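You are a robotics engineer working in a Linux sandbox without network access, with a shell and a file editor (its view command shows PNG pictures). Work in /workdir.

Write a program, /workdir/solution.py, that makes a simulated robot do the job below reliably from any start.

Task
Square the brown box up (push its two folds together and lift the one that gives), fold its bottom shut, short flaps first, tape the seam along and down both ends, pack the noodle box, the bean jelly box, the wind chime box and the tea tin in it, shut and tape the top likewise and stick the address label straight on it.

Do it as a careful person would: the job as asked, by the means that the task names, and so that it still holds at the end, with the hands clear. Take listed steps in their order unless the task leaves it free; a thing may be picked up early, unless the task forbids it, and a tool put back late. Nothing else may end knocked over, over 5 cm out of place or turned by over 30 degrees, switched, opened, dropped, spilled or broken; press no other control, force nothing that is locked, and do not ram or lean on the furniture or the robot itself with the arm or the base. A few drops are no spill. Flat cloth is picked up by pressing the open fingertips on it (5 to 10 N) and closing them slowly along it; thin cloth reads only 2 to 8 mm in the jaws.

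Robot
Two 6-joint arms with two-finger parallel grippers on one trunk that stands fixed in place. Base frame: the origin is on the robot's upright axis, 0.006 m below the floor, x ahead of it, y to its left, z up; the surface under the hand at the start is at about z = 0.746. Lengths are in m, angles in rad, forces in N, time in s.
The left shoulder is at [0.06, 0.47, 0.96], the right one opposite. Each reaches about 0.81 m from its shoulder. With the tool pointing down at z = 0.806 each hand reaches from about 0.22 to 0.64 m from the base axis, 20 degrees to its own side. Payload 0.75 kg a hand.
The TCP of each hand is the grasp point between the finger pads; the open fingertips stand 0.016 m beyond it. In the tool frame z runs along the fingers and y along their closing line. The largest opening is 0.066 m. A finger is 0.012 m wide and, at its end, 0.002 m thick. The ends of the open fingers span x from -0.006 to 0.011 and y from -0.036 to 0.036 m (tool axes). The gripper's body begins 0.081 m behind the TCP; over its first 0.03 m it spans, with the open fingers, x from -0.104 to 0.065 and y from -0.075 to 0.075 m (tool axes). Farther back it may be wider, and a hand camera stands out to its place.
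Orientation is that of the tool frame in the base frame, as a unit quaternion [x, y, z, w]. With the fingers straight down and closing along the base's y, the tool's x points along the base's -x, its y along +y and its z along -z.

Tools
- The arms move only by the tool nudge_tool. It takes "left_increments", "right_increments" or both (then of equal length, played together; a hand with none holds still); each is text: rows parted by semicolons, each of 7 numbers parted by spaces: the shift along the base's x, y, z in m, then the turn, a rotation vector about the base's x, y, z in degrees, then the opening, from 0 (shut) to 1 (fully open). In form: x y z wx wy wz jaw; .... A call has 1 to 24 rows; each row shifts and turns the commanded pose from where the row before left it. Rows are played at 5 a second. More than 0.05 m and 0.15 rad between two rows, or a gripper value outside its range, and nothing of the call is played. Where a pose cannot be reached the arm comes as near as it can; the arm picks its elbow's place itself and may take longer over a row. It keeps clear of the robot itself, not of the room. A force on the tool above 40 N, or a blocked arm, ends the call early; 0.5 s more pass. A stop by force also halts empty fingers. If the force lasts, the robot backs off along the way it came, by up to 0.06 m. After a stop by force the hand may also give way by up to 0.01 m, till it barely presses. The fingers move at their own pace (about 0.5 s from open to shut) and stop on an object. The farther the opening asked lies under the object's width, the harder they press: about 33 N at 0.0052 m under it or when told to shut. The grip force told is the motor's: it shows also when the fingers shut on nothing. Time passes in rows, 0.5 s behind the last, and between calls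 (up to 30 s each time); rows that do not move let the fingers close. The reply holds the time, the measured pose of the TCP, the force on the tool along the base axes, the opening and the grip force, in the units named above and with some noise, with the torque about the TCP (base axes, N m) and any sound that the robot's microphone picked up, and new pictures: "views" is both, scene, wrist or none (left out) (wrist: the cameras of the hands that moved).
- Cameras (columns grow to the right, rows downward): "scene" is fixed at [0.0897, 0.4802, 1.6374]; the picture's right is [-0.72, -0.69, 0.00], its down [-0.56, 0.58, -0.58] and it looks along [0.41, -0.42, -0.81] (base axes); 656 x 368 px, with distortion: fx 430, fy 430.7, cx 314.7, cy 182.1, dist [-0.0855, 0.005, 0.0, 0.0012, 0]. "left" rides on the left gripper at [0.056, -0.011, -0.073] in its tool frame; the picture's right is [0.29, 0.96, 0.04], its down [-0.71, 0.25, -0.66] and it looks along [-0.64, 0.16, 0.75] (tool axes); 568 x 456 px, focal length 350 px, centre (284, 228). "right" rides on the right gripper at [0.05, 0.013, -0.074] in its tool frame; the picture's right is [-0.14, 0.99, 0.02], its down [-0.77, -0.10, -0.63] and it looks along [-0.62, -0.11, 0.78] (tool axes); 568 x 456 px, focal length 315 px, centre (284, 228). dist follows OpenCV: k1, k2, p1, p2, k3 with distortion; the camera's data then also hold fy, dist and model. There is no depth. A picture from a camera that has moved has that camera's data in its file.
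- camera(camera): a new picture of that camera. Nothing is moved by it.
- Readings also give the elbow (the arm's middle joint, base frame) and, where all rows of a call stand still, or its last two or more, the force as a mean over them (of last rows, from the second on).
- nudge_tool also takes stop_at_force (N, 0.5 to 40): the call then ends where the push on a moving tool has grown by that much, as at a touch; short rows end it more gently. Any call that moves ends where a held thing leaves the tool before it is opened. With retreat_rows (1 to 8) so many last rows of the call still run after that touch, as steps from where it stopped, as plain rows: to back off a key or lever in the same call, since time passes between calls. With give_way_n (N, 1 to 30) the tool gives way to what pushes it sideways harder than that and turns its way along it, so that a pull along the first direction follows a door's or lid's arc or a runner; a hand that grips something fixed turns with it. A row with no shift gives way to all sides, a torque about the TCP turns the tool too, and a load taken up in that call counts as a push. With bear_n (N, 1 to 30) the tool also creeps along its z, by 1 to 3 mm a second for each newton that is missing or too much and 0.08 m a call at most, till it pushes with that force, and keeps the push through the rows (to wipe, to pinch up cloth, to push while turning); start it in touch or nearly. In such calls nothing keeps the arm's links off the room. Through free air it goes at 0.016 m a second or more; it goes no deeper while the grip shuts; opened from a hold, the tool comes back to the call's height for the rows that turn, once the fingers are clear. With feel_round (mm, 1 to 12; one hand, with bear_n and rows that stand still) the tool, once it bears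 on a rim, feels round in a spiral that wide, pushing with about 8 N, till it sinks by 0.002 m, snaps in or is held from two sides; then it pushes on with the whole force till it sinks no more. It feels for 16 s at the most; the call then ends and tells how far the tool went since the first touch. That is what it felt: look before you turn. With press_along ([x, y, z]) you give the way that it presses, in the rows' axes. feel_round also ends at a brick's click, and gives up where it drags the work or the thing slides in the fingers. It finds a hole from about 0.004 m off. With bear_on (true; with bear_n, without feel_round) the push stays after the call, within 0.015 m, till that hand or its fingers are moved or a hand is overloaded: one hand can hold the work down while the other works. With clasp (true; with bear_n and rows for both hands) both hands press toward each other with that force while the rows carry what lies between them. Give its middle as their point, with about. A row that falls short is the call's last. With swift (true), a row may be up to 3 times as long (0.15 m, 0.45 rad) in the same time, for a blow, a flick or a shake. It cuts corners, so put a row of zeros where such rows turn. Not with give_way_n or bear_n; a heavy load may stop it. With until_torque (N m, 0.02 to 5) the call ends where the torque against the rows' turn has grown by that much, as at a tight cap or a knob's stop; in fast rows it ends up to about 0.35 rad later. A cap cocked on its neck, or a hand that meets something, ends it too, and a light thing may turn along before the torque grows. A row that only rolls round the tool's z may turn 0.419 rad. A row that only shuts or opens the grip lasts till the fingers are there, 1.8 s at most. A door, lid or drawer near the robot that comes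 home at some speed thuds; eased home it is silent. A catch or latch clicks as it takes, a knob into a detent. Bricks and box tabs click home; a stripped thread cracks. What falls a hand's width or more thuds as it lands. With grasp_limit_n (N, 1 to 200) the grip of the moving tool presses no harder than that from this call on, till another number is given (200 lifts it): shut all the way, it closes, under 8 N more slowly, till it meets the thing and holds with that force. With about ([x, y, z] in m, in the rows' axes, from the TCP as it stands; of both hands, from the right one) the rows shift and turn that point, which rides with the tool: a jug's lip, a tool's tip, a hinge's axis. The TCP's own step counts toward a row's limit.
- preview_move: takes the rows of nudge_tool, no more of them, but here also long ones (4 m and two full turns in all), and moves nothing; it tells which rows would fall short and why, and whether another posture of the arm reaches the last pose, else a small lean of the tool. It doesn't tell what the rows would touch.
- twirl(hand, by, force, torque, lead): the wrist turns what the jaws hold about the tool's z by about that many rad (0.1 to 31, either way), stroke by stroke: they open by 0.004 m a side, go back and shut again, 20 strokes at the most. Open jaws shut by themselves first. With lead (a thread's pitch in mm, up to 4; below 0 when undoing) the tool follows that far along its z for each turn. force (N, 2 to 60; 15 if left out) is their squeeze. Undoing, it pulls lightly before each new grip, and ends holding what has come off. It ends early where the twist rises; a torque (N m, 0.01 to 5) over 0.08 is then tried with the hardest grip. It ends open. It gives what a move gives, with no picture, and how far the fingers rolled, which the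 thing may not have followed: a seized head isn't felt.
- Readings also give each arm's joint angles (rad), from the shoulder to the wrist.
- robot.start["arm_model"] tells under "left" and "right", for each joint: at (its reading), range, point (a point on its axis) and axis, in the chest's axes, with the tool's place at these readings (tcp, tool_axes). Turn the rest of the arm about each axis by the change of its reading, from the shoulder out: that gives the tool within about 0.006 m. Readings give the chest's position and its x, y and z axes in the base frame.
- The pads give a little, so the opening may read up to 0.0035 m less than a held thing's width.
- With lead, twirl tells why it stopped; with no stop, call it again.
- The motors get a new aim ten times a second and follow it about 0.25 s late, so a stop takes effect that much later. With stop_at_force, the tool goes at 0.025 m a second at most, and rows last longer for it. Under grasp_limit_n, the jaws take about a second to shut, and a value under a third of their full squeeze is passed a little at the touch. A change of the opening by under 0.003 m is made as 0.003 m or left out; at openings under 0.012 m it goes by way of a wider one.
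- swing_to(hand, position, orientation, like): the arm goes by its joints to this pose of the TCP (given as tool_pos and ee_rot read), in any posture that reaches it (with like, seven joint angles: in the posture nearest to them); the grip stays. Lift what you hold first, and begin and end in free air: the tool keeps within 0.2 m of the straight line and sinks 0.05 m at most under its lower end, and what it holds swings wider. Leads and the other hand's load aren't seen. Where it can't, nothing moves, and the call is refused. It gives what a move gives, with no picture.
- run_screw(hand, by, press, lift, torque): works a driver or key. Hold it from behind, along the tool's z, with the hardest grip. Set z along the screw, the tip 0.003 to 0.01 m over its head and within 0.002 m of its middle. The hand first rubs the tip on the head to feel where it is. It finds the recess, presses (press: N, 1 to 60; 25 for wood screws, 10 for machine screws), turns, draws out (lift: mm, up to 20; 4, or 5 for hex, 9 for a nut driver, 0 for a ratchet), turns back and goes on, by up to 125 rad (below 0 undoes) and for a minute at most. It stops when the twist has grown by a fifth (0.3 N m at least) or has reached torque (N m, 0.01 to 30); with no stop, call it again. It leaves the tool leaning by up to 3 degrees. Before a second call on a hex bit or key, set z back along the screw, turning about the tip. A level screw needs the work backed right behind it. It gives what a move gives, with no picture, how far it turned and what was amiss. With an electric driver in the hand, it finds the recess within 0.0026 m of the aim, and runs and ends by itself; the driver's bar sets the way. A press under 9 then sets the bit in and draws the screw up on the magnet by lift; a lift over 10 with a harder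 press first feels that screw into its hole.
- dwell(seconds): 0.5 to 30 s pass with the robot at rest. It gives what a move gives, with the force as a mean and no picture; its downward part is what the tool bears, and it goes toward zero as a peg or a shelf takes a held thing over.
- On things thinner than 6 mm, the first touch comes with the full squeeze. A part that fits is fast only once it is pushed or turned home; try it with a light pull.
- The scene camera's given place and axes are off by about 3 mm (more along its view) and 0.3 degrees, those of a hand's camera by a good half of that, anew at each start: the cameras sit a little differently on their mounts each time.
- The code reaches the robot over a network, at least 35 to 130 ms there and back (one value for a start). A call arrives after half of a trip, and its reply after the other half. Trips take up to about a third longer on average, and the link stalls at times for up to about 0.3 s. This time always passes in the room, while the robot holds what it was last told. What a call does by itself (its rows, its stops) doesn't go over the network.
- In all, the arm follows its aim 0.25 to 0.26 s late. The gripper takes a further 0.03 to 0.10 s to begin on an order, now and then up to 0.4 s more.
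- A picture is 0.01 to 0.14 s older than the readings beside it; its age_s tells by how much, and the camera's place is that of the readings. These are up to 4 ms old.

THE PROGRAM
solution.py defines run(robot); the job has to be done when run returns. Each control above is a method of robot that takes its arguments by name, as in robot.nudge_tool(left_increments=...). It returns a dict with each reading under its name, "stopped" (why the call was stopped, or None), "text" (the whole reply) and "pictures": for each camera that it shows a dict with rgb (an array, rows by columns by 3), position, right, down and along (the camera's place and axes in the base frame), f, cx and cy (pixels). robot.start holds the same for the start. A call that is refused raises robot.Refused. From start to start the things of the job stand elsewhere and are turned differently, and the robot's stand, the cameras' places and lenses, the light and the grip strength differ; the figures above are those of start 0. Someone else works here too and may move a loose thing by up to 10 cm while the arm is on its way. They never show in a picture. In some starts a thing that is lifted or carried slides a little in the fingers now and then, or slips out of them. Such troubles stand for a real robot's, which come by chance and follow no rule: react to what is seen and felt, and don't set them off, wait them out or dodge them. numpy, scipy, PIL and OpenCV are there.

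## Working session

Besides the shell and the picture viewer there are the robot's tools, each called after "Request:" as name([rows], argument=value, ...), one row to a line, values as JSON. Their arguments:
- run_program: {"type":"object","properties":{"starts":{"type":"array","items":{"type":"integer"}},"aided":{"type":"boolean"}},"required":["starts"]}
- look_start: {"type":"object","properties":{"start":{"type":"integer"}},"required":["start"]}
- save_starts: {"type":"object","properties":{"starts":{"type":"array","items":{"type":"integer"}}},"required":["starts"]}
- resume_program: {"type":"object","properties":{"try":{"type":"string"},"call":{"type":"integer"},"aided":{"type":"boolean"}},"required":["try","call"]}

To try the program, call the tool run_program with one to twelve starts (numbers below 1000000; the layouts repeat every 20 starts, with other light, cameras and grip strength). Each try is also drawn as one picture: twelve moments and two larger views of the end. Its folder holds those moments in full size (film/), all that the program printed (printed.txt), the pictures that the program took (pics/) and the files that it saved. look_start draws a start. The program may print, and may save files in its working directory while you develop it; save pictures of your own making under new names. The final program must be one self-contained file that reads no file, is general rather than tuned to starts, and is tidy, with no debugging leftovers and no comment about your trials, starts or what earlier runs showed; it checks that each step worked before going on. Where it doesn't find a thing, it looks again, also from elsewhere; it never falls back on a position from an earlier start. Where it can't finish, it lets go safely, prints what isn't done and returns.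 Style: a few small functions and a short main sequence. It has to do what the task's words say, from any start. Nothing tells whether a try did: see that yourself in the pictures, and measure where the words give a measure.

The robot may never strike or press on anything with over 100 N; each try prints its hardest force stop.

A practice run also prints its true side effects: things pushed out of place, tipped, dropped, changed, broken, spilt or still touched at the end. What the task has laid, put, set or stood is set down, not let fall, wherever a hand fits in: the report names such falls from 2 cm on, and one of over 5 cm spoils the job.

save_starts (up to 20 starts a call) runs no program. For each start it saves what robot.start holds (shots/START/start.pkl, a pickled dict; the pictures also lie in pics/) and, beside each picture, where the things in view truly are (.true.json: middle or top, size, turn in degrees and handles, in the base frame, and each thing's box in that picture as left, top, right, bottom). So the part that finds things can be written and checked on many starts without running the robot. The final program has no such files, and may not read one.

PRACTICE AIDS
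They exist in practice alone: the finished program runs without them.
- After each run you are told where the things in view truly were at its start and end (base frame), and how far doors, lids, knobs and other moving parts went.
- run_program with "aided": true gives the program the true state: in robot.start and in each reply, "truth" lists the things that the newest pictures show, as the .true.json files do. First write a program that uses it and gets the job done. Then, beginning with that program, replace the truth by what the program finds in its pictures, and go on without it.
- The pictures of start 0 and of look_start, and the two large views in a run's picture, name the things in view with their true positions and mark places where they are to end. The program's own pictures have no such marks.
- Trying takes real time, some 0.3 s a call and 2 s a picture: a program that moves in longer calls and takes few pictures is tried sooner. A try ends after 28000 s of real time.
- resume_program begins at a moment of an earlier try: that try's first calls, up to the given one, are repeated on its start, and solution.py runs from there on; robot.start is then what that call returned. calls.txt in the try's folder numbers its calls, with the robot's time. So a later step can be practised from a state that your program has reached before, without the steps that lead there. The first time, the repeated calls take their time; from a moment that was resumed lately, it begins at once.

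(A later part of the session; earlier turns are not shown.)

```bash
cd /workdir && cat src/e_bench.py src/f_hands.py
```

```text
# ---------------------------------------------------------------- looking

CEILING = 0.085  # nothing loose stands higher on the table; the hands travel above it
DEPTH = 0.47  # of the part of the table that is worked on
SPOTS = {"left": [(0.43, 0.0), (0.35, 0.3), (0.58, 0.3), (0.42, 0.48)], "right": [(0.43, -0.06), (0.33, -0.33), (0.52, -0.42)]}


def slight(change):
    return pose(change[:3], rot(change[3:]))


class Bench(Motion):
    """The robot with what it knows of the table and of the things on it."""

    def __init__(self, robot):
        super().__init__(robot)
        self.table = shift(0.3, 0, 0.746)  # a pose on its front edge, with x inward
        self.clutter = np.zeros((1, 3))  # places where the table was not seen to be bare
        self.box, self.things = None, {}
        self.pushed_aside = BASE  # how the tape gun has been moved from its place
        self.scene_camera = Block(camera_pose(robot.start["pictures"]["scene"]), vec(0.12, 0.06, 0.06))
        self.scene_error, self.greys = BASE, {}

    def room(self):
        """The robot's platform, the scene camera, the back of the table and the wall on its left."""
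        return [span(BASE, (-0.4, -0.6, 0), (0.178, 0.6, 0.83)), self.scene_camera,
                span(self.table, (DEPTH + 0.02, -1, 0), (1, 1, 0.3)), span(self.table, (-1, 0.61, 0), (1, 1, 1))]

    def top(self, height=0.0):
        return span(self.table, (0, -1, -0.3), (1, 1, height))

    def loose(self, but=None):
        return [block for kind, thing in self.things.items() if kind is not but for block in thing.blocks()]

    def carton(self):
        return self.box.blocks() if self.box else []

    def headroom(self, T):
        """How far a hand at T has to rise to be above all that is around it, with what it holds."""
        near = [block for block in self.carton() if block.gaps(T[None, :3, 3]) < 0.15]
        return max(max(block.corners[:, 2].max() for block in near + [self.top(CEILING)]) + 0.07 - T[2, 3], 0.04)

    def reach(self, arm, plan):
        """Bring the hand to the first pose of a plan."""
        if plan.cost > 2:
            raise Trouble(f"the {arm.name} hand has no room or no reach")
        arm.opening = arm.opening if arm.cargo else plan.opening
        self.travel(arm, plan.q, self.room() + self.carton() + [self.top(CEILING)])

    def snap(self, arm=None):
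        """A picture by a hand's camera or by the scene camera."""
        name = arm.name if arm else "scene"
        self.wait(0.5)
        view = View(self.robot.camera(camera=name)["pictures"][name], self.arms, arm)
        view.correct(self.scene_error)
        self.greys[name] = (self.greys.get(name, [np.ones((1, 3))]) + [view.table_grey(self.table[2, 3])])[:10]
        view.white = np.median(np.vstack(self.greys[name]), axis=0)
        return view

    def look(self, arm, target, side=0, elevation=55, distance=0.33, roll=0):
        """A picture of a point, taken about so far round from the arm's own direction and so steeply."""
        def way_of(opening, aside, steeper, farther):
            bearing = np.degrees(np.arctan2(*(target - arm.shoulder)[1::-1])) + (side + aside) * arm.sign
            gaze = (turn(Z, bearing) @ turn(Y, elevation + steeper))[:3, 0]
            eye = pointing(target - (distance + farther) * gaze, gaze, np.cross(Z, gaze)) @ turn(Z, roll * arm.sign)
            return [eye @ inv(pointing(arm.camera[:3, 3], (0.005, 0, 0.03) - arm.camera[:3, 3], Y))]

        other = self.other(arm)
        blocks = self.room() + self.carton() + [self.top(CEILING + 0.02)] + other.blocks(other.q)
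        self.reach(arm, arm.choose(way_of, blocks, opening=[OPEN], aside=(0, 15, -15, 30, -30), steeper=(0, -8, 8, -16, 20, 32),
                                   farther=(0, 0.04, 0.08)))
        return self.snap(arm)

    def scan(self):
        """Pictures of the whole table."""
        views = []
        for arm in self.free_arms():
            views += [self.look(arm, vec(*spot, self.table[2, 3]), 0, 62, 0.43) for spot in SPOTS[arm.name]]
            self.park(arm)
        return views + [self.snap()]

    def park(self, arm):
        self.reach(arm, Plan(0, PARKED, None, OPEN, None))

    def calibrate(self, views):
        """Find the flat box, and learn from pictures of it how far off the joints' readings and the cameras are."""
        flat = span(shift(0, 0, self.table[2, 3]), (-0.195, -0.13, 0), (0.195, 0.13, 0.01))
        x, y, yaw = search(views, [(flat, BROWN)], [view.hidden() for view in views], range(-180, 0, 4))[0]
        close = []
        for arm in self.arms:
            for side, elevation, roll in ((45, 55, -30), (0, 45, -90), (0, 52, 0), (-45, 55, 30), (0, 45, 90)):
                close.append(self.look(arm, vec(x, y, flat.T[2, 3]), side, elevation, 0.36, roll))
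            self.park(arm)
        close.append(self.snap())

        def blocks_of(values):
            self.scene_error = slight(values[4:10])
            for arm, errors in zip(self.arms, values[10:].reshape(2, 12)):
                arm.offset, arm.mount_error = errors[:6], slight(errors[6:])
            for view in close:
                view.correct(self.scene_error)
            return lying_carton(*values[:4], 2).blocks()

        per_arm = [0.025, 0.004, 0.004, 0.05, 0.03, 0.04, 0.0015, 0.0015, 0.0025, 0.003, 0.003, 0.003]
        doubt = vec(0.02, 0.02, 0.012, 5, 0.003, 0.003, 0.005, 0.005, 0.005, 0.005, *per_arm * 2)
        result = fit(close, blocks_of, vec(x, y, self.table[2, 3], yaw, *[0] * 30), doubt, BROWN,
                     [view.hidden() for view in close], (70, 40, 20, 8, 4, 2))
        blocks_of(result.values)
        for view in views:
            view.correct(self.scene_error)
        self.box, self.table = lying_carton(*result.values[:4], 2), shift(self.table[0, 3], 0, result.values[2])
        return result

    def find_edge(self, views):
        """Find the table's front edge, before which the floor shows dark."""
        seen = from_above(views, dark, [view.hidden() for view in views], self.table[2, 3])
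        darkness = np.nansum(seen - 0.5, 0) / (np.isfinite(seen).sum(0) + 0.5) * (np.abs(MAP[..., 1]) < 0.42)
        yaws, depths = np.arange(-15, 16), np.arange(0, 0.5, MAP_CELL)
        before = np.cumsum([np.histogram(MAP @ turn(Z, yaw)[:3, 0], depths, weights=darkness)[0] for yaw in yaws], axis=1)
        i, j = np.unravel_index(before.argmax(), before.shape)
        self.table = turn(Z, yaws[i]) @ shift(depths[j + 1], 0, self.table[2, 3])

    def locate(self, kind, views, near=None):
        """The likeliest place of a thing in the views, and the share of its outline that agrees with it."""
        inward = apply(inv(self.table), MAP)[..., 0]
        allowed = (0 < inward) & (inward < DEPTH)
        if near:
            allowed &= np.linalg.norm(MAP[..., :2] - near.T[:2, 3], axis=2) < 0.15
        marks = [(block.moved(shift(0, 0, self.table[2, 3])), colour) for block, colour in kind.marks]
        places = search(views, marks, [view.hidden() for view in views], kind.yaws, allowed)
        return max((self.refine(Thing(kind, level(x, y, self.table[2, 3], yaw), kind.size), views) for x, y, yaw in places),
                   key=lambda found: found[1])

    def refine(self, thing, views, size_doubt=0.05, reaches=(16, 10, 5, 3, 2)):
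        def thing_of(values):
            return Thing(kind, level(*values[:2], thing.T[2, 3], values[2]), values[3:])

        kind = thing.kind
        result = fit(views, lambda values: thing_of(values).body(),
                     vec(*thing.T[:2, 3], yaw_of(thing.T), *thing.size), vec(0.015, 0.015, 15, *kind.size * size_doubt),
                     kind.colour, [view.hidden() for view in views], reaches, kind.merged)
        return thing_of(result.values), result.share

    def find(self, kind):
        """Look closely at a thing: where it was, then from other sides, then wherever a scan shows it."""
        for sides in ((-25, 25), (50, 0), (-25, 25), (-50, 0)):
            old = self.things[kind]
            arm = self.nearest_arm(old.T)
            views = [self.look(arm, old.T[:3, 3] + 0.03 * Z, side, 58, 0.3) for side in sides]
            self.things[kind], share = self.locate(kind, views, old)
            if share > 0.62:
                return self.things[kind]
            self.things[kind] = self.locate(kind, self.scan())[0] if sides[0] > 0 else old
        raise Trouble(f"the {kind.name} is not to be found")

    def free_arms(self):
        return [arm for arm in self.arms if not (arm.busy or arm.cargo)]

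    def nearest_arm(self, T):
        return min(self.free_arms(), key=lambda arm: norm(T[:3, 3] - arm.shoulder))

    def find_box(self, corner=0.1, flaps=0.1):
        """Look at the box, which is about as expected, from both sides. The arguments tell how unsure its angles are."""
        def box_of(values):
            T = shift(*values[:2], 0) @ pose(old.T[:3, 3]) @ turn(Z, values[2]) @ pose(0, old.T[:3, :3])
            return Carton(T, old.corner + values[3], old.upper + values[4:8], old.lower + values[8:]).resting(self.table[2, 3])

        def blocks_of(values):
            return box_of(values).blocks()

        old, views, guess = self.box, [], np.zeros(12)
        doubt, colour = vec(0.02, 0.02, 8, corner, *[flaps] * 4, *[3] * 4), either(BROWN, ORANGE)
        for side, elevation in ((0, 45), (25, 35), (-25, 55)):
            views += [self.look(arm, box_of(guess).T[:3, 3], side, elevation, 0.38) for arm in self.free_arms()] + [self.snap()]
            hidden = [view.hidden(self.loose()) for view in views]
            if side:
                guess = rough_fit(views, blocks_of, doubt * (8, 8, 5, 4, 8, 8, 8, 8, 1, 1, 1, 1), colour, hidden)
            result = fit(views, blocks_of, guess, doubt, colour, hidden, (40, 24, 12, 6, 3, 2))
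            if result.share > 0.7:
                self.box = box_of(result.values)
                return self.box
        raise Trouble("the box is not as it should be")

    def survey(self):
        """Find the table and everything on it."""
        for arm in self.arms:
            self.swing(arm, PARKED)
        for _ in range(3):
            views = self.scan()
            if self.calibrate(views).share > 0.7:
                break
        else:
            raise Trouble("the flat box is not to be found")
        self.find_edge(views)
        for kind in (*GOODS, GUN, LABEL):
            self.things[kind], share = self.locate(kind, views)
            if share < 0.5:
                self.find(kind)
        self.find_clutter(views)

    def find_clutter(self, views):
        """Note where the table is not seen to be bare: evenly grey, all the way from its front edge or from the box."""
        def bare(view):
            shade = cv2.GaussianBlur(np.log(view.lightness + 0.05), (0, 0), 1.2)
            even = (cv2.morphologyEx(shade, cv2.MORPH_GRADIENT, np.ones((5, 5))) < 0.05) & (view.tint[1] < 0.14)
            patches = cv2.connectedComponents(cv2.erode(np.uint8(even), np.ones((5, 5))))[1]
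            start = view.cover([block.corners for block in surely_table]) > 0
            return np.where(start.any(), np.isin(patches, patches[start]) & (patches > 0), np.nan)

        known, cells = self.loose() + self.carton(), MAP + self.table[2, 3] * Z
        surely_table = [span(self.table, (0.02, y, 0), (0.04, y + 0.1, 0)) for y in np.arange(-0.5, 0.4, 0.1)]
        surely_table.append(Block(self.box.T, vec(0.3, 0, 0.35)))
        seen = from_above(views, bare, [view.hidden(known) for view in views], self.table[2, 3])
        gaps = np.min([block.gaps(np.vstack(cells)) for block in known], axis=0).reshape(seen[0].shape)
        covered = np.uint8((np.nansum(seen - 0.3, 0) <= 0) & (gaps > 0.025))
        self.clutter = cells[cv2.morphologyEx(covered, cv2.MORPH_OPEN, np.ones((13, 13))) > 0][::3]


# ---------------------------------------------------------------- taking and putting things

ABOVE = CEILING + 0.03


def raised(T, height):
    return shift(0, 0, height) @ T


def hold_on(thing, spin):
    """The level frame at the place where the fingertips take a thing."""
    return thing.T @ shift(thing.kind.hold(thing.size)) @ turn(Z, spin)


def grasp(hold, pitch, roll=0):
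    return tip_at(hold @ turn(X, roll), (0, 0, 0), (sin(pitch), 0, -cos(pitch)), Y)


def over(arm, T, height):
    """The pose so high over T; near the end of its reach the hand leans back there."""
    tip = pose((T @ TIP)[:3, 3])
    lean = np.interp(norm(apply(raised(T, height), -HAND * Z) - arm.shoulder), (0.51, 0.58), (0, 16))
    return raised(tip @ turn(unit(np.cross(tip[:3, 3] - arm.shoulder, Z)), lean) @ inv(tip) @ T, height)


def take(bench, arm, kind, plan):
    """Check from close by that a thing is still there, and shut the fingers on it."""
    if not bench.other(arm).busy:
        bench.park(bench.other(arm))
    bench.reach(arm, plan)
    thing, (spin, pitch, roll) = bench.things[kind], (plan.choice.get(name, 0) for name in ("spin", "pitch", "roll"))
    bench.go(arm, raised(grasp(hold_on(thing, spin), pitch, roll), 0.045))
    bench.settle(arm)
    seen, share = bench.refine(thing, [bench.snap(arm)], 0.001, (30, 16, 8, 4, 3))
    if share < 0.4 or max(apart(seen.T, thing.T) / (0.012, 0.12)) > 1:
        raise Missed(f"the {kind.name} has moved")
    T = grasp(hold_on(seen, spin), pitch, roll)
    bench.go(arm, raised(T, 0.032), speed=0.05)
    bench.settle(arm)
    bench.go(arm, T, speed=0.04)
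    bench.grip([arm], 0, kind.force)
    squarely = spin if kind is TIN else round(spin / 90) * 90
    arm.carry(seen.moved(inv(grasp(hold_on(seen, squarely), pitch))))
    if abs(arm.width - np.ptp(arm.cargo[-1].corners[:, 1])) > 0.006:
        raise Missed(f"the fingers did not shut well on the {kind.name}")
    bench.things[kind] = seen


def release(bench, arm, T, opening):
    """Let go of what the hand holds, which has come to rest with the tool at T."""
    bench.grip([arm], opening)
    bench.things[arm.held.kind] = arm.held.moved(T).lying()
    arm.carry()


def let_go(bench, arm):
    """Open the hand and lift it clear."""
    arm.carry()
    bench.grip([arm], min(arm.width + 0.012, OPEN))
    bench.go(arm, raised(arm.aim, bench.headroom(arm.aim)))


def again(bench, attempt, *arguments):
    """Make an attempt at handling a thing, and make it anew where the thing was missed."""
    for last in (False, False, False, True):
        try:
            return attempt(bench, *arguments)
        except Missed:
            if last:
                raise
            let_go(bench, min(bench.arms, key=lambda arm: (arm.busy, not arm.cargo, arm.at[2, 3])))


def way_to_move(bench, thing, moves):
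    """The arm and the best plan for moving a thing. Each move is a function from its hold to where that may go."""
    def way_of(opening, spin, pitch, roll, move):
        here, there = grasp(hold_on(thing, spin), pitch, roll), grasp(move(hold_on(thing, spin)), pitch)
        return [over(arm, here, ABOVE), here, over(arm, there, bench.headroom(there)), raised(there, 0.04), there]

    kind, arm = thing.kind, bench.nearest_arm(thing.T)
    beside = [block for block in bench.loose(kind) if not bench.box.holds(block)]
    return arm, arm.choose(way_of, bench.room() + beside, bench.carton() + bench.loose() + [bench.top()], (2,),
                           opening=kind.openings(thing.size), spin=kind.spins, pitch=kind.pitches, roll=(0, 12, -12), move=moves)


def transfer(bench, kind, arm, plan):
    """Lift a thing over to another place; the heavy gun is slid there."""
    take(bench, arm, kind, plan)
    if kind is GUN:
        bench.pushed_aside = plan.way[4] @ inv(plan.way[1]) @ bench.pushed_aside
    else:
        bench.go(arm, raised(arm.aim, 0.035), plan.way[0], speed=0.05)
        bench.reach(arm, plan._replace(q=arm.effort(plan.way[2:])[1], cost=0))
        bench.go(arm, plan.way[3], speed=0.07)
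        bench.settle(arm)
    bench.go(arm, raised(plan.way[4], -0.003), speed=0.03)
    release(bench, arm, plan.way[4], min(plan.opening, arm.width + 0.012))
    bench.go(arm, plan.way[3], plan.way[2], speed=0.07)


def obstacles(bench, kind):
    """What a thing that is set down on the table has to keep away from."""
    return bench.loose(kind) + bench.carton() + bench.room() + [span(bench.table, (-1, -1, -1), (-0.01, 1, 1))]


def set_aside(bench, kind, points):
    """Move a thing to the nearest free place that is out of the way of a hand that is to pass through the points."""
    thing, others = bench.find(kind), obstacles(bench, kind)
    own = np.vstack([block.skin for block in thing.blocks()])
    avoided = np.vstack([points[points[:, 2] < own[:, 2].max() + 0.01], bench.clutter])
    steps = [vec(cos(bearing), sin(bearing), 0) * length for bearing in range(0, 360, 15) for length in np.arange(0.02, 0.25, 0.015)]
    steps.sort(key=lambda step: norm(step) - 20 * min(clearance(avoided - step, thing.blocks()) + 0.01,
                                                      clearance(own + step, others), 0.022))
    transfer(bench, kind, *way_to_move(bench, thing, [shift(step).dot for step in steps[:3]]))


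def bring_to_hand(bench, kind, reserved):
    """Move a thing that lies awkwardly to where there is room round it and it points to the arm."""
    def drawback(T):
        room = Block(T @ shift(0, 0, 0.085), vec(thing.size[0], 0.1, 0.17))
        covered = np.sum(Block(T, thing.size).gaps(bench.clutter) < 0)
        return 0.1 * abs(norm(T[:2, 3] - shoulder) - 0.4) + 0.002 * covered - clearance(room.skin, others, 0.05)

    thing = bench.find(kind)
    shoulder, others = bench.nearest_arm(thing.T).shoulder[:2], obstacles(bench, kind) + reserved
    places = [level(*shoulder, bench.table[2, 3], -np.sign(shoulder[1]) * bearing) @ level(out, 0, 0, yaw)
              for bearing in range(0, 50, 4) for out in np.arange(0.3, 0.48, 0.025) for yaw in (0, -30, 30)]
    moves = [lambda hold, T=T: T @ shift(thing.kind.hold(thing.size)) for T in sorted(places, key=drawback)[:4]]
    transfer(bench, thing.kind, *way_to_move(bench, thing, moves))


Each = namedtuple("Each", "left right")  # a stage that differs between the hands


def prepare(bench, hands, stages, **ranges):
    """Bring the hands to the first of some stages; hands[arm](arm, *stage, **choice) is the pose of each at a stage.

    For each hand the choice from the ranges is made that suits all stages best, and things that are in the way even
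    so are first set aside. The result is a function that takes the hands on through stages, in step.
    """
    def way_of(arm, through, opening, **choice):
        return [hands[arm](arm, *getattr(stage, arm.name, stage), **choice) for stage in through]

    def best(arm, blocks):
        return arm.choose(partial(way_of, arm, stages), bench.room() + blocks, [bench.top()], **ranges)

    def advance(further, speed=0.07):
        bench.move({arm: way_of(arm, further, **choices[arm]) for arm in hands}, speed)

    for arm in hands:
        if best(arm, bench.loose()).cost > 0.6:
            plan = best(arm, bench.things[LABEL].blocks())
            points = np.vstack([arm.hand_points(T, plan.opening) for T in plan.way])
            for kind, thing in bench.things.items():
                if kind is not LABEL and not bench.box.holds(thing) and clearance(points, thing.blocks()) < 0.006:
                    again(bench, set_aside, kind, points)
    choices = {}
    for arm in hands:
        plan = best(arm, bench.loose())
        bench.reach(arm, plan)
        choices[arm] = plan.choice
    return advance
```

```bash
cd /workdir && cat src/g_box.py
```

```text
# ---------------------------------------------------------------- squaring, turning and folding the box

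END, SIDE, TOP = HALF[0] + CARD, HALF[1] + CARD, HINGE[1] + CARD  # the outside of the shut box, from its middle
ACROSS = -90  # the yaw at which each hand has one end of the box before it
ASTRIDE = 0.046  # the opening of a hand that holds both long flaps down
KEPT = 0.55  # the share of a bend that a crease keeps
ASLANT = -37  # the yaw at which the right hand can go all along the seam


def left_fold(bench):
    """The frame on the table under the left fold of the lying box, with x toward the right fold."""
    x, y, _ = apply(bench.box.wall(3), (0, -HALF[0], 0))
    return level(x, y, bench.table[2, 3], yaw_of(bench.box.T))


def to_right_fold(corner):
    return 2 * vec(HALF[0] + HALF[1] * cos(corner), 0, HALF[1] * sin(corner))


def find_tube(bench, ground, corner):
    """Find the box that should lie with its left fold on that frame, and tell its corner angle."""
    x, y, _ = apply(ground, to_right_fold(corner) / 2)
    bench.box = lying_carton(x, y, ground[2, 3], yaw_of(ground), corner)
    return bench.find_box(corner=15).corner


def push_folds(bench, aim_up):
    """Push the folds together and lift the right one. It lies a little off the table and is met aim_up above its underside."""
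    def on_fold(arm, corner, force, out=0, up=0, *, along, first_lean, back):
        lean = np.interp(corner, (flat + 8, flat + 15, 85), (first_lean, 35, 30 - 15 * arm.sign))
        up += np.interp(corner, (flat, flat + 8), (aim_up, 0.012) if arm.sign > 0 else (0, 0.01))
        point = to_right_fold(corner) * (arm.sign > 0) + (arm.sign * (out - 0.001), along, up)
        tool = tip_at(slid(corner) @ shift(point) @ turn(X, back), (0, 0, 0), (-arm.sign * sin(lean), 0, -cos(lean)), -arm.sign * Y)
        return arm.pressing(tool @ shift(0.005, 0, 0), -force * arm.sign * ground[:3, :3] @ unit(to_right_fold(corner)))

    def slid(corner):
        return ground @ shift(drift * (cos(flat) - cos(corner)))

    def gives(force):
        advance([(flat + 17, force)], 0.03)
        return apart(bench.left.at @ TIP, bench.right.at @ TIP)[0] < length - 0.011

    ground, flat = left_fold(bench), max(bench.box.corner, 2)
    drift = vec(0.145, work_spot(bench)[0] - bench.box.T[0, 3], 0)
    approach = [(flat, 0, 0.011, ABOVE), (flat, 0, 0.011, 0.032)]
    squeeze = [(flat, 0, 0.011), (flat, 6), (flat + 8, 7), (flat + 15, 8)]
    lift = [(corner, max(11 - corner / 8, 3)) for corner in np.linspace(flat + 24, 80, 9)]
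    leave = [(80, 0, 0.02, 0.005), (80, 0, 0.04, 0.04), (80, 0, 0.04, ABOVE)]
    advance = prepare(bench, dict.fromkeys(bench.arms, on_fold), approach + squeeze + lift + leave, opening=[0.04, 0],
                      along=(0, -0.015, 0.015), first_lean=(15, 8, 0), back=(0, 15, 30, 45))
    advance(approach)
    advance(squeeze[:2], 0.03)
    length = apart(bench.left.at @ TIP, bench.right.at @ TIP)[0]
    advance(squeeze[2:], 0.03)
    if not any(map(gives, range(12, 33, 4))):
        advance(squeeze[::-1] + approach[::-1], 0.04)
        return find_tube(bench, ground, flat)
    advance(lift, 0.05)
    bench.wait(8)
    advance(leave, 0.04)
    return find_tube(bench, slid(80), 40)


def overbend(bench, farthest):
    """Take the right fold between the fingertips and bring it well past square, since the card springs back."""
    def as_stop(arm, corner, out, force, away, back):
        lean = min(corner, 114)
        slope, wall = np.clip(90 - lean, 26, 52), ground @ shift(0, 0, CARD) @ turn(Y, -lean)
        point = pose(apply(wall, (0.052, 0, CARD + 0.001)), ground[:3, :3]) @ turn(X, back)
        tool = tip_at(point, (0, 0, 0), (cos(slope), 0, -sin(slope)), -Z) @ shift(0, 0, -out - 0.7 * away)
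        return arm.pressing(raised(tool, away), -wall[:3, 2] * 4 * force * ramp(corner, first, 85))

    def on_fold(arm, corner, out, force, away, back):
        slope = np.interp(corner, (40, 90, 170), (52, 45, 85))
        upper_tip = to_right_fold(corner) + (-np.interp(corner, (45, 85), (0.04, inset)), 0, 2 * CARD)
        tool = tip_at(ground, upper_tip, (-cos(slope), 0, -sin(slope)), Z) @ shift(0, -width(corner) / 2, -out)
        push = -vec(np.interp(corner, (30, 80, 110, 125), (1, 6, 6, 2)), 0, np.interp(corner, (50, 85, 112, 128), (0, 6, 14, 9)))
        return arm.pressing(tool, ground[:3, :3] @ push * force)

    def width(corner):
        return 2 * (inset * sin(max(corner, 90) / 2) + CARD * cos(max(corner, 90) / 2))

    ground, first, inset = left_fold(bench), bench.box.corner, 0.026
    approach = [(first, 0.06, 0, 0.1), (first, 0.02, 0, 0), (first, 0, 0, 0)]
    bend = [(corner, 0, 1, 0) for corner in np.linspace(first, 114, 8)[1:]]
    bend += [(corner, 0, 1, 0.15) for corner in np.linspace(114, farthest, 4)]
    unbend = [(corner, 0, 0.2, 0.15) for corner in np.linspace(farthest, 75, 6)] + [(75, 0.05, 0, 0.15)]
    advance = prepare(bench, {bench.left: as_stop, bench.right: on_fold}, approach + bend + unbend, opening=[0], back=(0, 12, 24))
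    bench.grip([bench.right], width(first) + 0.012)
    advance(approach, 0.05)
    for stage in bend + unbend:
        bench.right.opening = width(stage[0] if stage in bend else farthest)
        with suppress(Missed):  # the fold may leave the fingertips
            advance([stage], 0.06)
        if stage == bend[-1]:
            bench.wait(10)
    return find_tube(bench, ground, 85)


def square_up(bench):
    if not any(push_folds(bench, aim_up) > 20 for aim_up in (0.001, -0.001, 0.003, -0.003, 0.002)):
        raise Trouble("the box does not open")
    farthest = 158 - 0.7 * bench.box.corner
    for _ in range(4):
        lack = 90 - overbend(bench, farthest)
        if lack < 4:
            return
        farthest += min(lack * 1.2, 12)
    raise Trouble("the box does not come square")


def work_spot(bench):
    """The place nearest to the robot where the box can be turned round on the table."""
    def drawback(spot):
        return norm(spot - wanted) + 4 * (0.165 - clearance(vec(*spot, bench.table[2, 3] + 0.02)[None], bench.loose(), 0.165))

    wanted = vec(max(0.44, bench.table[0, 3] + 0.135), -0.025)
    return min((wanted + (x, y) for x in np.arange(0, 0.04, 0.01) for y in np.arange(-0.06, 0.06, 0.01)), key=drawback)


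def on_work_spot(bench, yaw):
    return bench.box.at(level(*work_spot(bench), 0, yaw)).resting(bench.table[2, 3])


def under_way(bench, last, lift):
    """The box on its way to being like the given one."""
    box = bench.box
    return [Carton(blend(box.T, last.T, t), box.corner, box.upper + t * (last.upper - box.upper),
                   box.lower).resting(bench.table[2, 3] + lift) for t in np.linspace(0, 1, 8)]


def roll_box(bench, last):
    """Lift the box by its ends and roll its near side up. The fingertips hold only while they stand square to the card."""
    def on_end(arm, carton, gap, up, slant):
        point = arm.sign * (END + 0.001 + gap) * X + upward * (0, 0.035, 0.036 - 0.028 * sin(slant))
        back = upward * (0, sin(slant), cos(slant))
        tool = tip_at(carton.T, point, -arm.sign * X - 0.09 * back, np.cross(arm.sign * X, back))
        return raised(tool, up) if gap else arm.pressing(tool, -9 * arm.sign * carton.T[:3, 0])

    first = bench.box
    upward = np.round(first.T[2, :3] + last.T[2, :3])
    stages = [(first, 0.03, 0.07), (first, 0.018, 0), *[(first, 0, 0)] * 3, *((box, 0, 0) for box in under_way(bench, last, 0.024)),
              (last, 0, 0), (last, 0, 0), (last, 0.012, 0), (last, 0.025, 0.09)]
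    prepare(bench, dict.fromkeys(bench.arms, on_end), stages, opening=[0.056], slant=(0, 25, 50, 75))(stages)
    bench.box = last
    bench.find_box(corner=3, flaps=3)


def take_by_flaps(bench, flaps, last, lift=0.0):
    """Pinch a flap with each hand named, and bring the box and these flaps to where they are in the given box."""
    def on_edge(arm, box, out, lean, along, spin):
        point = (CARD / 2, along, FLAP - 0.022 + out)
        return tip_at(box.hinge(flaps[arm]), point, (0, -arm.sign * sin(lean), -cos(lean)), spin * X)

    first = bench.box
    rested = Carton(last.T, last.corner, first.upper + KEPT * (last.upper - first.upper), last.lower)
    carry = [(box, 0) for box in under_way(bench, last, lift) + [last]]
    advance = prepare(bench, dict.fromkeys(flaps, on_edge), [(first, 0.045)] + carry + [(rested, 0.045)], opening=[0.04],
                      lean=(40, 50, 30, 60), along=(0, 0.03, -0.03), spin=(1, -1))
    advance([(first, 0)], 0.04)
    bench.grip(flaps, 0)
    advance(carry, 0.06)
    bench.wait(6)
    advance([(rested, 0)], 0.06)
    bench.grip(flaps, 0.03)
    advance([(rested, 0.045)], 0.05)
    bench.box = rested
    bench.find_box(corner=2, flaps=6)


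def swivel(bench, last):
    """Turn the shut box on the table, with the open fingers astride two opposite corners."""
    def on_corner(arm, box, gap, up, lean, back):
        corner = box.T @ level(arm.sign * END, -arm.sign * SIDE, TOP - 0.026 + up, 45 + 90 * arm.sign)
        return tip_at(corner @ shift(0.027 - gap, 0, 0) @ turn(X, -arm.sign * back), (0, 0, 0), (sin(lean), 0, -cos(lean)), Y)

    first = bench.box
    stages = [(first, 0.02, 0.07), (first, 0.014, 0), *((box, 0, 0) for box in under_way(bench, last, 0)), (last, 0.014, 0), (last, 0.02, 0.07)]
    prepare(bench, dict.fromkeys(bench.arms, on_corner), stages, opening=[OPEN], lean=(25, 35), back=(0, 12, 24))(stages)
    bench.box = last
    bench.find_box()


def flip(bench):
    """Turn the box over onto its shut end."""
    x, y = work_spot(bench)
    swivel(bench, on_work_spot(bench, ACROSS + 5))
    roll_box(bench, bench.box.at(level(x + 0.04, y, 0, ACROSS) @ turn(X, -90)).resting(bench.table[2, 3]))
    bench.box = Carton(bench.box.T @ turn(X, 180), 90, lower=bench.box.upper)
    upright = on_work_spot(bench, ACROSS)
    upright.upper[SHORT] = -70
    take_by_flaps(bench, {bench.left: 2, bench.right: 0}, upright, 0.015)
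    take_by_flaps(bench, {bench.right: 3}, on_work_spot(bench, ASLANT))


def flap_point(angle, face, depth, off):
    """Where the fingertips are when they push a flap in to that angle, in the frame of the rim under it.

    They lie so deep behind the flap's edge: along the flap, or along their own face where that leans farther in.
    """
    lean = max(angle, face)
    return (FLAP * vec(-sin(angle), 0, cos(angle)) - depth * vec(-sin(lean), 0, cos(lean))
            + (CARD + off) * vec(cos(lean), 0, sin(lean)))


def on_flap(arm, tool, wall, angle, force):
    """The aim for a hand that is to hold a flap at that angle against its spring."""
    return arm.pressing(tool, -force * wall[:3, :3] @ vec(cos(angle), 0, sin(angle)))


def from_behind(wall, arm, angle, off, deeper=0.0, aside=0.0, first_leans=(20, 38)):
    """The pose of a hand that stands behind a flap, pushes it in with both fingers and meanwhile slides aside."""
    lean = np.interp(angle, (-40, 0, 53, 130, 160), (*first_leans, 35, 25, 18))
    point = flap_point(angle, 20 - lean, np.interp(angle, (90, 150), (0.024, 0.036)) + deeper, off + 0.002)
    tool = tip_at(wall, point + aside * ramp(angle, 30, 66) * Y, (-sin(lean), 0, -cos(lean)), -Y)
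    return on_flap(arm, tool, wall, angle, 0 if off else 4)


def from_beside(wall, arm, angle, off, deeper=0.0, lean=33, more_lean=0, spin=1, roll=32, last_roll=0, width=ASTRIDE, along=(0.012, 0.012)):
    """The pose of a hand that leans along a flap, has it between the fingers and draws it in with the hinder one."""
    roll = np.interp(angle, (-40, 0, 55, 90), (last_roll, roll, roll, last_roll))
    lean += more_lean * ramp(angle, 70, 90)
    finger = wall @ shift(flap_point(angle, -roll, 0.023 + deeper, off + 0.002) + np.interp(angle, (40, 80), along) * Y) @ turn(Y, roll)
    tool = tip_at(finger, (-width / 2, 0, 0), (0, -sin(lean), -cos(lean)), spin * np.sign(lean) * X)
    return on_flap(arm, tool, wall, angle, 0 if off else 6)


def sweep(first, last, off=0.0):
    return [(angle, off) for angle in np.linspace(first, last, int(abs(last - first) / 12) + 2)]


def by_turns(last):
    """Stages for folding two upright flaps against each other.

    Pushed at the same time, only the weaker one would fold, and the light box slide away. So at first each hand
    in turn waits near its crease, where its flap does not give.
    """
    folding = [(-8, 0.004, -0.005), (8, 0, -0.005), (26, 0, -0.005), (44, 0, -0.005), (16, 0.004, -0.005)]
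    upright = [(0, 0.004, 0.018), *[(6, 0, 0.018)] * 3, (0, 0.004, 0.018)]
    leaning = [(16, 0.006, 0.036), *[(30, 0, 0.036)] * 3, (16, 0.006, 0.036)]
    return [*map(Each, upright + folding, folding + leaning), (16, 0.003)] + sweep(24, last)


def fold_short_flaps(bench):
    """Bend the short flaps of the empty box so far in that they stay level.

    The fingertips stand square on them. Else they would slide, and the open box shear between them.
    """
    for overbend in (148, 153, 158):
        hands = {arm: partial(from_behind, bench.box.rim(k), first_leans=(86, 86)) for arm, k in zip(bench.arms, (2, 0))}
        advance = prepare(bench, hands, [(-5, 0.03)] + by_turns(overbend), opening=[OPEN])
        advance(by_turns(overbend))
        bench.wait(9)
        advance(sweep(overbend, 60, 0.001) + [(50, 0.04)])
        bench.box.upper[SHORT] = 90
        if bench.find_box(corner=3, flaps=8).upper[SHORT].min() > 75:
            return
    raise Trouble("the short flaps do not stay down")


def on_long_flaps(bench):
    return {bench.left: partial(from_beside, bench.box.rim(1), more_lean=12),
            bench.right: partial(from_behind, bench.box.rim(3), aside=0.055)}


def fold_long_flaps(bench):
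    """Fold both long flaps together, and leave the left hand astride the seam."""
    hands = on_long_flaps(bench)
    advance = prepare(bench, hands, [(0, 0.012)] + by_turns(90), opening=[ASTRIDE])
    advance(by_turns(90))
    hold_seam(bench)


def hold_seam(bench):
    """Let the left hand, which has come to stand astride the seam, take over both long flaps."""
    hold_down(bench, on_long_flaps(bench)[bench.left](bench.left, 90, 1e-6))
    bench.box.upper[:] = 90
    bench.go(bench.right, raised(bench.right.aim @ shift(0, 0, -0.04), 0.02))
    bench.find_box(corner=2, flaps=3)


def hold_down(bench, T):
    """Bear on the shut flaps with the left hand, which should meet them at T."""
    arm = bench.left
    bench.go(arm, arm.pressing(T, -13 * Z), speed=0.04)
    arm.busy = True
    print("hold", (inv(bench.box.T) @ arm.at @ TIP - inv(bench.box.T) @ T @ TIP)[:3, 3])
    if abs((arm.at @ TIP - T @ TIP)[2, 3]) > 0.009:
        raise Trouble("the flaps do not lie level")


def spread_flaps(bench):
    """Bend the long flaps outward, to make room for the hands."""
    hands = {arm: partial(from_beside, bench.box.rim(k) @ level(CARD, 0, 0, 180), along=(0, 0)) for arm, k in zip(bench.arms, LONG)}
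    advance = prepare(bench, hands, [(0, 0.012)] + by_turns(90), opening=[ASTRIDE], lean=(-25, -15, -35), roll=(0, -10, 10))
    advance(by_turns(90))
    bench.wait(8)
    advance(sweep(90, 35, 0.001))
    bench.box.upper[LONG] = -90 * KEPT
    if bench.find_box(flaps=8).upper.max() > -20:
        raise Trouble("the flaps do not stay open")


def places_in_box(bench, thing):
    """The flat boxes go one on the other at the near side, and the small things beside them.

    A thing comes down on one edge, a little tilted, which gives the hand more room or more reach.
    """
    def move(hold, half_turn):
        return bench.box.T @ shift(x, y, floor + thing.size[1] / 2 * sin(abs(tilt))) @ turn(Z, yaw) @ turn(X, -tilt) \
            @ turn(Z, half_turn) @ shift(thing.kind.hold(thing.size))

    side = bench.nearest_arm(thing.T).sign
    x, y, yaw, tilt = {NOODLES: (0.004, -0.025, 0, 12), JELLY: (0.004, -0.025, 0, 8), CHIME: (side * 0.033, 0.04, 90, 3 - 3 * side),
                       TIN: (side * 0.052, 0.04, 90, 3 - 3 * side)}[thing.kind]
    floor = -HINGE[0] + (bench.things[NOODLES].size[2] if thing.kind is JELLY else 0)
    return [partial(move, half_turn=half_turn) for half_turn in (0, 180)]


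def lay_out_goods(bench):
    """While the box is still flat, move the goods that could hardly be got at once it stands open."""
    flat, opened = bench.box, Carton(level(*work_spot(bench), bench.table[2, 3] + TOP, ASLANT), 90, (-38, -50) * 2, (90,) * 4)
    for kind in GOODS:
        bench.box = opened
        _, plan = way_to_move(bench, bench.things[kind], places_in_box(bench, bench.things[kind]))
        bench.box = flat
        if plan.cost > 1.3:
            again(bench, bring_to_hand, kind, opened.blocks())


def pack(bench, kind):
    for last in (False, True):
        thing = bench.find(kind)
        arm, plan = way_to_move(bench, thing, places_in_box(bench, thing))
        if plan.cost < 1.6 or last:
            break
        bring_to_hand(bench, kind, [])
    transfer(bench, kind, arm, plan)
    view = bench.look(arm, bench.things[kind].T[:3, 3], 0, 62, 0.33)
    bench.things[kind], share = bench.refine(bench.things[kind], [view], 0.001)
    if not bench.find_box(flaps=3).holds(bench.things[kind]) or share < 0.25:
        raise Missed(f"the {kind.name} is not seen in the box")


def span_short_flaps(bench):
    """Fold the short flaps of the full box, and leave the left hand spanning the gap between them."""
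    box, left, right = bench.box, bench.left, bench.right
    hands = {left: partial(from_beside, box.rim(2), lean=-20, spin=-1, last_roll=18, width=OPEN, along=(-0.012, -0.045)),
             right: partial(from_beside, box.rim(0), lean=-30, roll=10, last_roll=5, width=0.04, along=(0.012, -0.008))}
    first = box.upper[SHORT].mean()
    advance = prepare(bench, hands, [(first, 0.02)] + sweep(first - 8, 99), opening=[OPEN])
    bench.grip([right], 0.04)
    advance(sweep(first - 8, 99))
    bench.wait(5)
    spanning = shift(0.041 * box.T[:3, 0]) @ hands[left](left, 99, 1e-6)
    bench.go(left, left.pressing(spanning, -3 * Z), left.pressing(raised(spanning, -0.012), -9 * Z), speed=0.04)
    left.busy, box.upper[SHORT] = True, 90
    bench.go(right, raised(right.aim @ shift(0, 0, -0.05), 0.03), speed=0.06)


def shut_top(bench):
    """Fold the short flaps, then one long flap after the other; one hand always holds the box down."""
    box, left, right = bench.box, bench.left, bench.right
    span_short_flaps(bench)
    for arm, k in ((right, 3), (left, 1)):
        stages = sweep(box.upper[k] - 8, 90)
        prepare(bench, {arm: on_long_flaps(bench)[arm]}, [(box.upper[k], 0.015)] + stages, opening=[ASTRIDE])(stages)
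        box.upper[k] = 90
        if arm is right:
            bench.go(right, right.pressing(right.aim, -9 * Z), speed=0.04)
            bench.go(left, raised(left.aim, 0.04), raised(left.aim, 0.05) @ shift(0, 0, -0.05), speed=0.06)
    hold_seam(bench)
```

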